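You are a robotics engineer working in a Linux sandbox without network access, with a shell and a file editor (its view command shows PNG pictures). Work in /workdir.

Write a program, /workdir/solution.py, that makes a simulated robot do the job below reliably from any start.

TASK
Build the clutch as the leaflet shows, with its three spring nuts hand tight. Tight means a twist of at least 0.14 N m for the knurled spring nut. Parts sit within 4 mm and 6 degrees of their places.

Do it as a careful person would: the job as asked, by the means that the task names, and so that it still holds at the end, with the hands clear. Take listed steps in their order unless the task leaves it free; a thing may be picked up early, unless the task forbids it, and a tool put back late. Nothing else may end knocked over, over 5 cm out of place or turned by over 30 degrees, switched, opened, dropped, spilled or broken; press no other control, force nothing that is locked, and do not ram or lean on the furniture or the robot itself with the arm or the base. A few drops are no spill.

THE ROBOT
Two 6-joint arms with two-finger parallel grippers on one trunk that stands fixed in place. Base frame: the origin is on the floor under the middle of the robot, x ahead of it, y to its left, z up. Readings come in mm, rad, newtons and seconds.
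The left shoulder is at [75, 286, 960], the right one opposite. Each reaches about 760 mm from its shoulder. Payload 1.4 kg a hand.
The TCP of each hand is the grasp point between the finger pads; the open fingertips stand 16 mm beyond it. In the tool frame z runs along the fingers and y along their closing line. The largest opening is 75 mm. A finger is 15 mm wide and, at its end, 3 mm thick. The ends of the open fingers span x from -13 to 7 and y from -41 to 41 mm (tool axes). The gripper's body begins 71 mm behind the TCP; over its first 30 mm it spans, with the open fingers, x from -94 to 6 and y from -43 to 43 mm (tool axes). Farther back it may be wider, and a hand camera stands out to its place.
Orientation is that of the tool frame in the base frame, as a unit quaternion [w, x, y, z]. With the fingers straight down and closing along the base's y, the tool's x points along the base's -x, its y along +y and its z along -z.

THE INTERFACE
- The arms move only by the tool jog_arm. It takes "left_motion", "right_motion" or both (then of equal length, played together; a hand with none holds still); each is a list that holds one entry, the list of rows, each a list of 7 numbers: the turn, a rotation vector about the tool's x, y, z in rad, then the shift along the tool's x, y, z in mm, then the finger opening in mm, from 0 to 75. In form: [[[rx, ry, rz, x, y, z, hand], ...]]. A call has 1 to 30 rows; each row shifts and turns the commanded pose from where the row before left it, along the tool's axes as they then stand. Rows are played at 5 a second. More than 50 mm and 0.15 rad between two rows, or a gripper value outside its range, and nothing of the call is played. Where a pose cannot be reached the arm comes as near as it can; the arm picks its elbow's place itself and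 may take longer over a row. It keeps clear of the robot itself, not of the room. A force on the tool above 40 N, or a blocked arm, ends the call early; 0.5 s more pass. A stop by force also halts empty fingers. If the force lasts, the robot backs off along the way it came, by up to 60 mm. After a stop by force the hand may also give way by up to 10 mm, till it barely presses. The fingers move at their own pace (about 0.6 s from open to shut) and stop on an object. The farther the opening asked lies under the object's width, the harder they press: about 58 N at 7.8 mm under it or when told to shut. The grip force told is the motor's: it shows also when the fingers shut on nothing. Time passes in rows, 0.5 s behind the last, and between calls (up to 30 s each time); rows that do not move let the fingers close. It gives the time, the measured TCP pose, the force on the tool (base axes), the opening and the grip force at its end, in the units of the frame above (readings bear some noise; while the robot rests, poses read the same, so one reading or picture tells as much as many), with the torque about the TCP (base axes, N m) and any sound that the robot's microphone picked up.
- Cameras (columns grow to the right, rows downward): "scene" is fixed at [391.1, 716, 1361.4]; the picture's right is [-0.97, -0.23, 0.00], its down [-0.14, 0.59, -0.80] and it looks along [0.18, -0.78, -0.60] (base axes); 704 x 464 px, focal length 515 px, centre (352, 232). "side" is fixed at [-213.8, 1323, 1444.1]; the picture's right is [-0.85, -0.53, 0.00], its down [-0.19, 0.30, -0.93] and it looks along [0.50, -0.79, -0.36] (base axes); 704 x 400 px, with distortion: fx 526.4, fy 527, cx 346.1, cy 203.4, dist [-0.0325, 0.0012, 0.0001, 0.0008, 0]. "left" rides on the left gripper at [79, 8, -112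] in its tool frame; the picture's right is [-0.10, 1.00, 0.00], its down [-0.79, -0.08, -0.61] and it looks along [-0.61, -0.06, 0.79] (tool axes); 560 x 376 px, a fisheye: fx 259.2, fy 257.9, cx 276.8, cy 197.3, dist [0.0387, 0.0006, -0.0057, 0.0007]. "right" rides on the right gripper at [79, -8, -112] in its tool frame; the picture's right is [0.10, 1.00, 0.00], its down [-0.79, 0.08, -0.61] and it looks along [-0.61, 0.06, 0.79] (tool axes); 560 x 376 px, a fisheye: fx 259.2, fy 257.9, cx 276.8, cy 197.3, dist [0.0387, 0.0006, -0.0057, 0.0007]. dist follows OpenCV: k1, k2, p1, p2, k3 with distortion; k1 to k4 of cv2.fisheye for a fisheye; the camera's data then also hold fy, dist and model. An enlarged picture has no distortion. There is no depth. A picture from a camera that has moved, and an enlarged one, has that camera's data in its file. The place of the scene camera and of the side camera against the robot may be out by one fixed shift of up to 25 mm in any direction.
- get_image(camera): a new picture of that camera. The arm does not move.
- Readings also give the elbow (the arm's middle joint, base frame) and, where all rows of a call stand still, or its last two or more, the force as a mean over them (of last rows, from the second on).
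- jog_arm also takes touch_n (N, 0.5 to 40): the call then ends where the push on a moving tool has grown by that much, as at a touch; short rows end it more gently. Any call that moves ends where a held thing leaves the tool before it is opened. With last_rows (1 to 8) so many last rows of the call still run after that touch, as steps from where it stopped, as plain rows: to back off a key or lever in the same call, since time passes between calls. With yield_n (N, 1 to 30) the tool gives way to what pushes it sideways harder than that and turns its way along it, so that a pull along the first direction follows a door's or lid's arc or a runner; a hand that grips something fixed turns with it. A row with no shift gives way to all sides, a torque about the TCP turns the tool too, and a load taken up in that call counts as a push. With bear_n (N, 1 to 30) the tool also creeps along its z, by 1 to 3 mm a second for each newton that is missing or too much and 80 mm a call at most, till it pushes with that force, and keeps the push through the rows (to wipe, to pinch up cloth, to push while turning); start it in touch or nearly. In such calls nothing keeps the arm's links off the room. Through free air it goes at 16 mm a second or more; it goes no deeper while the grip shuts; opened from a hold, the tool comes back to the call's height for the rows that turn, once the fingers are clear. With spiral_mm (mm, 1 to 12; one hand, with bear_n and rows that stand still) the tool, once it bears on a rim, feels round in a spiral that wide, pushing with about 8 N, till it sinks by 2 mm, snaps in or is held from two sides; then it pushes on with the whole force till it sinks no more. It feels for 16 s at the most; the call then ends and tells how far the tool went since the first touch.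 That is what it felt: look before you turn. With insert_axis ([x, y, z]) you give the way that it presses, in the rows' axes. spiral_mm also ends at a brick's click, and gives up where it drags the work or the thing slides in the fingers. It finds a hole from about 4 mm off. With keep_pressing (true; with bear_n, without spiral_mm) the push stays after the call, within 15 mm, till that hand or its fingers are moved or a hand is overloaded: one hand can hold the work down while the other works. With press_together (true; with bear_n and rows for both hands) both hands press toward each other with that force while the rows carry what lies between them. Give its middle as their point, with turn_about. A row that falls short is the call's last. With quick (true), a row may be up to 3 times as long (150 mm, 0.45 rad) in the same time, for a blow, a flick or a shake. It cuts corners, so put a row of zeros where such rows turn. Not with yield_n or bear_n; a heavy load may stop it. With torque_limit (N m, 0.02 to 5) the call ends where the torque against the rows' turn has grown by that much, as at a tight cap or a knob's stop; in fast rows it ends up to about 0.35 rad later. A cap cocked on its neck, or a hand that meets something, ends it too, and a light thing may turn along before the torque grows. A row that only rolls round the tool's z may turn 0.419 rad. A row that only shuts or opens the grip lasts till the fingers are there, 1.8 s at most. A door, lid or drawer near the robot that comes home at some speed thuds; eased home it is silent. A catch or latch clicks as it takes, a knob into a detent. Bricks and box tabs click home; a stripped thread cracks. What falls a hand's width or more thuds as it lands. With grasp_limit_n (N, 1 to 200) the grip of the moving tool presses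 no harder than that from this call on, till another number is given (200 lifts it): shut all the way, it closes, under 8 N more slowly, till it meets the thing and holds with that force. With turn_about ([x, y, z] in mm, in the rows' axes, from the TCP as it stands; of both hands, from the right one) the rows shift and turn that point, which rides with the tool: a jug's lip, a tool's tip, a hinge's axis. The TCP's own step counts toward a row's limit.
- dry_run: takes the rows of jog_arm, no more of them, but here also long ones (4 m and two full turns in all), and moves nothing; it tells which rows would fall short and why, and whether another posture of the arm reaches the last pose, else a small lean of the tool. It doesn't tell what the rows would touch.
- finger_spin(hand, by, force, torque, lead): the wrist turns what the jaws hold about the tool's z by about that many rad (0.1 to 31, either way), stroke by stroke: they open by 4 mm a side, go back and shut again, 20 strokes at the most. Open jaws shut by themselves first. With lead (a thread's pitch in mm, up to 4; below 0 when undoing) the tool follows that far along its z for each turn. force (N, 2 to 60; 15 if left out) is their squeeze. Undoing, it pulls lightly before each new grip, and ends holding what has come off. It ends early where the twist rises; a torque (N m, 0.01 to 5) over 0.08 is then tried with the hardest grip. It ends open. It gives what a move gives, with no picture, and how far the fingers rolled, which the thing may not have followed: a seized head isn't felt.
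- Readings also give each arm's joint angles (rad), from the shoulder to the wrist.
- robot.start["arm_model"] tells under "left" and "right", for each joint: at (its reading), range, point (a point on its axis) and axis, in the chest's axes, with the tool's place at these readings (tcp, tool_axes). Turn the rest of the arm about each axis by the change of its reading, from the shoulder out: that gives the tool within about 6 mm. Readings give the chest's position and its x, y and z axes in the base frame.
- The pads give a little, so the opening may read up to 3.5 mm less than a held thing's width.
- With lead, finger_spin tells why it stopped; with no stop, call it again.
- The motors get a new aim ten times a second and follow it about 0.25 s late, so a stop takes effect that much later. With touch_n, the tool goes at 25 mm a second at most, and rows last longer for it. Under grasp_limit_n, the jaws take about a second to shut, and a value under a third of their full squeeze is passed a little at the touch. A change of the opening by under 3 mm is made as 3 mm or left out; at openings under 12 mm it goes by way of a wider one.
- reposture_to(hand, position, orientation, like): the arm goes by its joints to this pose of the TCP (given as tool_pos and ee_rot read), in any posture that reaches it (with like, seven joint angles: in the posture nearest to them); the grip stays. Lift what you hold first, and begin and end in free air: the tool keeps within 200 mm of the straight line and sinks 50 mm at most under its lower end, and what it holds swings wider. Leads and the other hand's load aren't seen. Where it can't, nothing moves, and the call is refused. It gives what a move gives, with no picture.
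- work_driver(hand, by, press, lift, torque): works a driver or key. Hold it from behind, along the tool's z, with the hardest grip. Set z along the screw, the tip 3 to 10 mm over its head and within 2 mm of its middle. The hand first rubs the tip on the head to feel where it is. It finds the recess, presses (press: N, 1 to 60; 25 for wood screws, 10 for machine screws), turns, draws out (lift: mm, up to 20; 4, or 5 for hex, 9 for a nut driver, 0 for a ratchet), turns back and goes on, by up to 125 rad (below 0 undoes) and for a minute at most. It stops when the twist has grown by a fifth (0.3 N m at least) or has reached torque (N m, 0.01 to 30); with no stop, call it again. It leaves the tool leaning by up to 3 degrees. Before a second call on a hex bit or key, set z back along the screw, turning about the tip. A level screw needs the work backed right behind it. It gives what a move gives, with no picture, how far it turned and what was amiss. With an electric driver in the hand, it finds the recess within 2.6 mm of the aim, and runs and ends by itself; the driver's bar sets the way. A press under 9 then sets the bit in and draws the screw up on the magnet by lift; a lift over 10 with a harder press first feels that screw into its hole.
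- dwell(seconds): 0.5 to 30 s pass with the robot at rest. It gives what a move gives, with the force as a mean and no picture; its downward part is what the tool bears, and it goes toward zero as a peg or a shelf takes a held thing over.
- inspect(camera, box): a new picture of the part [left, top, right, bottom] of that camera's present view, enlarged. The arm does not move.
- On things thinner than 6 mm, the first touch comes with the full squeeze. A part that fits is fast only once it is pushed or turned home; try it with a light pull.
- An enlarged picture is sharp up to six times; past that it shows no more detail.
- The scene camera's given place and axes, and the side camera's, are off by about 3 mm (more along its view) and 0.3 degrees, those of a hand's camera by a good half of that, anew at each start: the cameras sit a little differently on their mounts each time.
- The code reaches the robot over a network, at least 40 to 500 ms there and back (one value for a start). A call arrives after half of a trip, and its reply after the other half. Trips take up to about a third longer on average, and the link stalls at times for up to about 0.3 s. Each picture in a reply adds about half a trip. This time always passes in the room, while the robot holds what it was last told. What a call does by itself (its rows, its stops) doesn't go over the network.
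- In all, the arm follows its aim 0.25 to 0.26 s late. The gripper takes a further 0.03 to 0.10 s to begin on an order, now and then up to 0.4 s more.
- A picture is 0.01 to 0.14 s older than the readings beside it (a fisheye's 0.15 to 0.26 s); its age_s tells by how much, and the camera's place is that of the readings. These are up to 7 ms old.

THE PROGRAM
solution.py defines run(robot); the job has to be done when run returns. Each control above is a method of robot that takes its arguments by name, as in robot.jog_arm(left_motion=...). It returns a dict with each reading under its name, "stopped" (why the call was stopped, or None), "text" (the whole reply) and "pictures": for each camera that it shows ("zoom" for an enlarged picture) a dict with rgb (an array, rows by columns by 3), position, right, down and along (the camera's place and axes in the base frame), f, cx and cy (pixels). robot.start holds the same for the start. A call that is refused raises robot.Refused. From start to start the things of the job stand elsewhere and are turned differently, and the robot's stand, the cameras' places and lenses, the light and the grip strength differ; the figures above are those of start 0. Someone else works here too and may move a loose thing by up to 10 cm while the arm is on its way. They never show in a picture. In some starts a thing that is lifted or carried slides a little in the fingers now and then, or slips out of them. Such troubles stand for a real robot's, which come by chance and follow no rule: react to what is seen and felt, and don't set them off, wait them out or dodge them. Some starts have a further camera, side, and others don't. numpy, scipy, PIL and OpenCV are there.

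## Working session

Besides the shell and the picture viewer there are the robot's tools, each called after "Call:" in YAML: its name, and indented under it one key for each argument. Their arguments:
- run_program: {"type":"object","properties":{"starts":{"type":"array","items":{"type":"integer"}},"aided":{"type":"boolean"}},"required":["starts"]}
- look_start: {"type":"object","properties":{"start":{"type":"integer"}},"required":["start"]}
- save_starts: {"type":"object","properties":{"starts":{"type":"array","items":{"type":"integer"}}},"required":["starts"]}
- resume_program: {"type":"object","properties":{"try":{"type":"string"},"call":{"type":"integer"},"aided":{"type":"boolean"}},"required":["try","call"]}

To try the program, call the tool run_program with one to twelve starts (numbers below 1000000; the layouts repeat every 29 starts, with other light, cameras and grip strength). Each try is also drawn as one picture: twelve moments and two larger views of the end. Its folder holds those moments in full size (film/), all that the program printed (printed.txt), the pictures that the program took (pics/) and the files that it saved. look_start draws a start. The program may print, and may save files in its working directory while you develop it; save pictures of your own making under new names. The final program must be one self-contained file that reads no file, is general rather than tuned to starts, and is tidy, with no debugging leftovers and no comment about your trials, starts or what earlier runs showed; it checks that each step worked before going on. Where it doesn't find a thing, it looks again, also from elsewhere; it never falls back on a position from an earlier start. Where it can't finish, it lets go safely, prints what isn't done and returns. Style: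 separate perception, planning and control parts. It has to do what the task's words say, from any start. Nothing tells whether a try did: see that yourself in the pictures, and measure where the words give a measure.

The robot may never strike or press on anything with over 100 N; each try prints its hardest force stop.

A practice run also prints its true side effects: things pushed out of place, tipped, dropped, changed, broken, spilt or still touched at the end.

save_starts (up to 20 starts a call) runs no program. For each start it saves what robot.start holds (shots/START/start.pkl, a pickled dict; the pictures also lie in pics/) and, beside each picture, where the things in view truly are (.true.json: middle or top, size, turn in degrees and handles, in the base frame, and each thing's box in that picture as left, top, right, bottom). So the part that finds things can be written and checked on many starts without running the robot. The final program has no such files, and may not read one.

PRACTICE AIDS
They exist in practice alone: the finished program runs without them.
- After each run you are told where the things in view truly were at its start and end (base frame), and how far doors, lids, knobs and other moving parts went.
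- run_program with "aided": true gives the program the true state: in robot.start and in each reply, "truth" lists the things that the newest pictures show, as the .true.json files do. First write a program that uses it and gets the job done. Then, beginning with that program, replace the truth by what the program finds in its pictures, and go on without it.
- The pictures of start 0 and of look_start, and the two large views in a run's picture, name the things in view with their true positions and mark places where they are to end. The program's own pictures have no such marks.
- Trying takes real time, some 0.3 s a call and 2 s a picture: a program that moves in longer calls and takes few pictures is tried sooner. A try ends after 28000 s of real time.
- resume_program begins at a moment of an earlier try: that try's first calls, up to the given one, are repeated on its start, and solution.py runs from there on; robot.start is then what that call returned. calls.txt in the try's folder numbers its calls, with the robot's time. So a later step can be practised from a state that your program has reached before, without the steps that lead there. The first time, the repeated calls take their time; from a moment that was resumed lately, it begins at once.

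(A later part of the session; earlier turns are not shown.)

View /workdir/tmp/m.png

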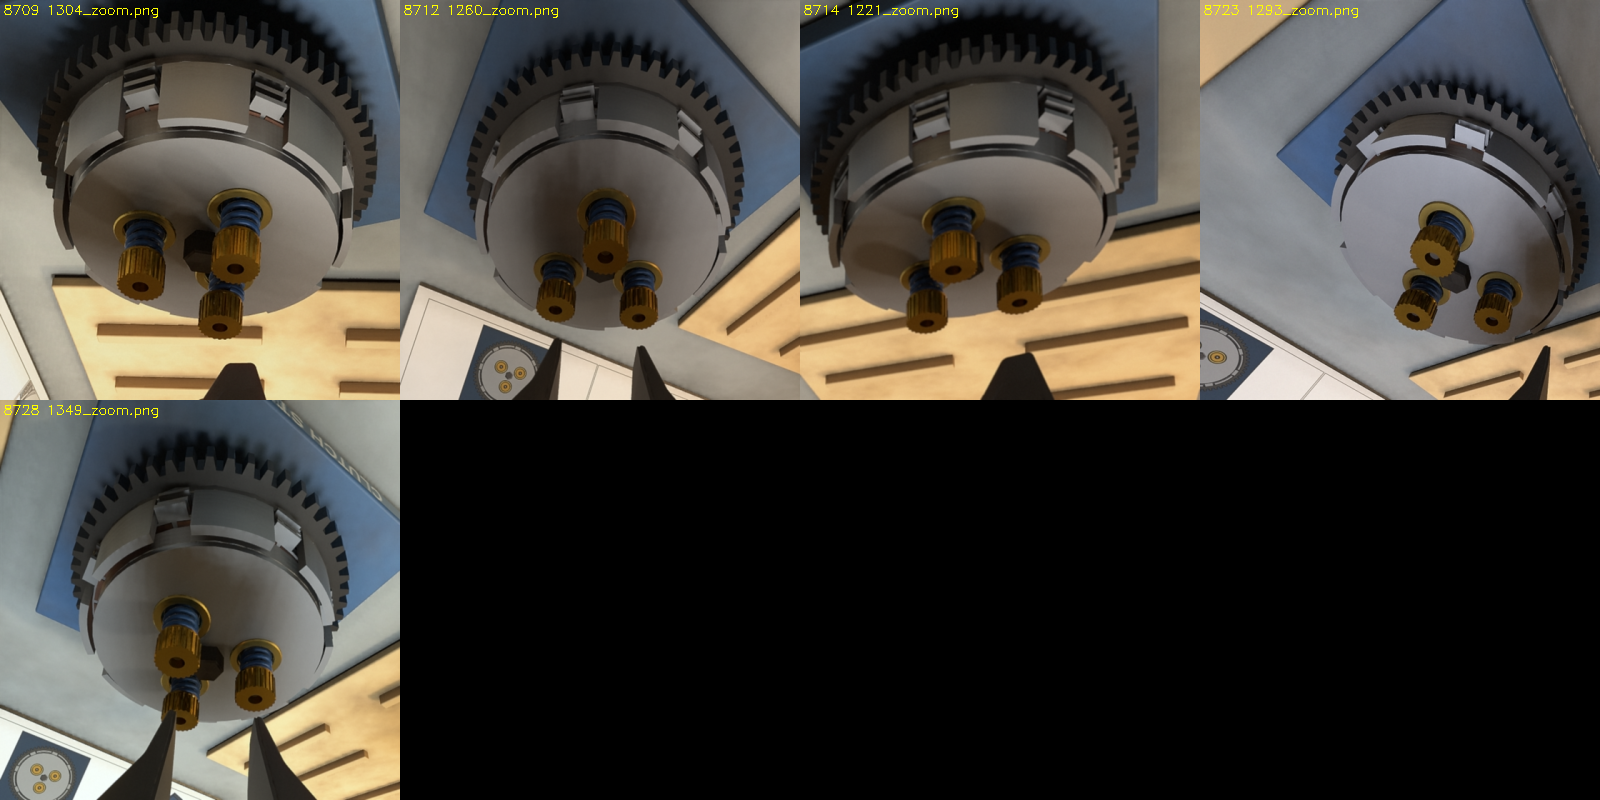

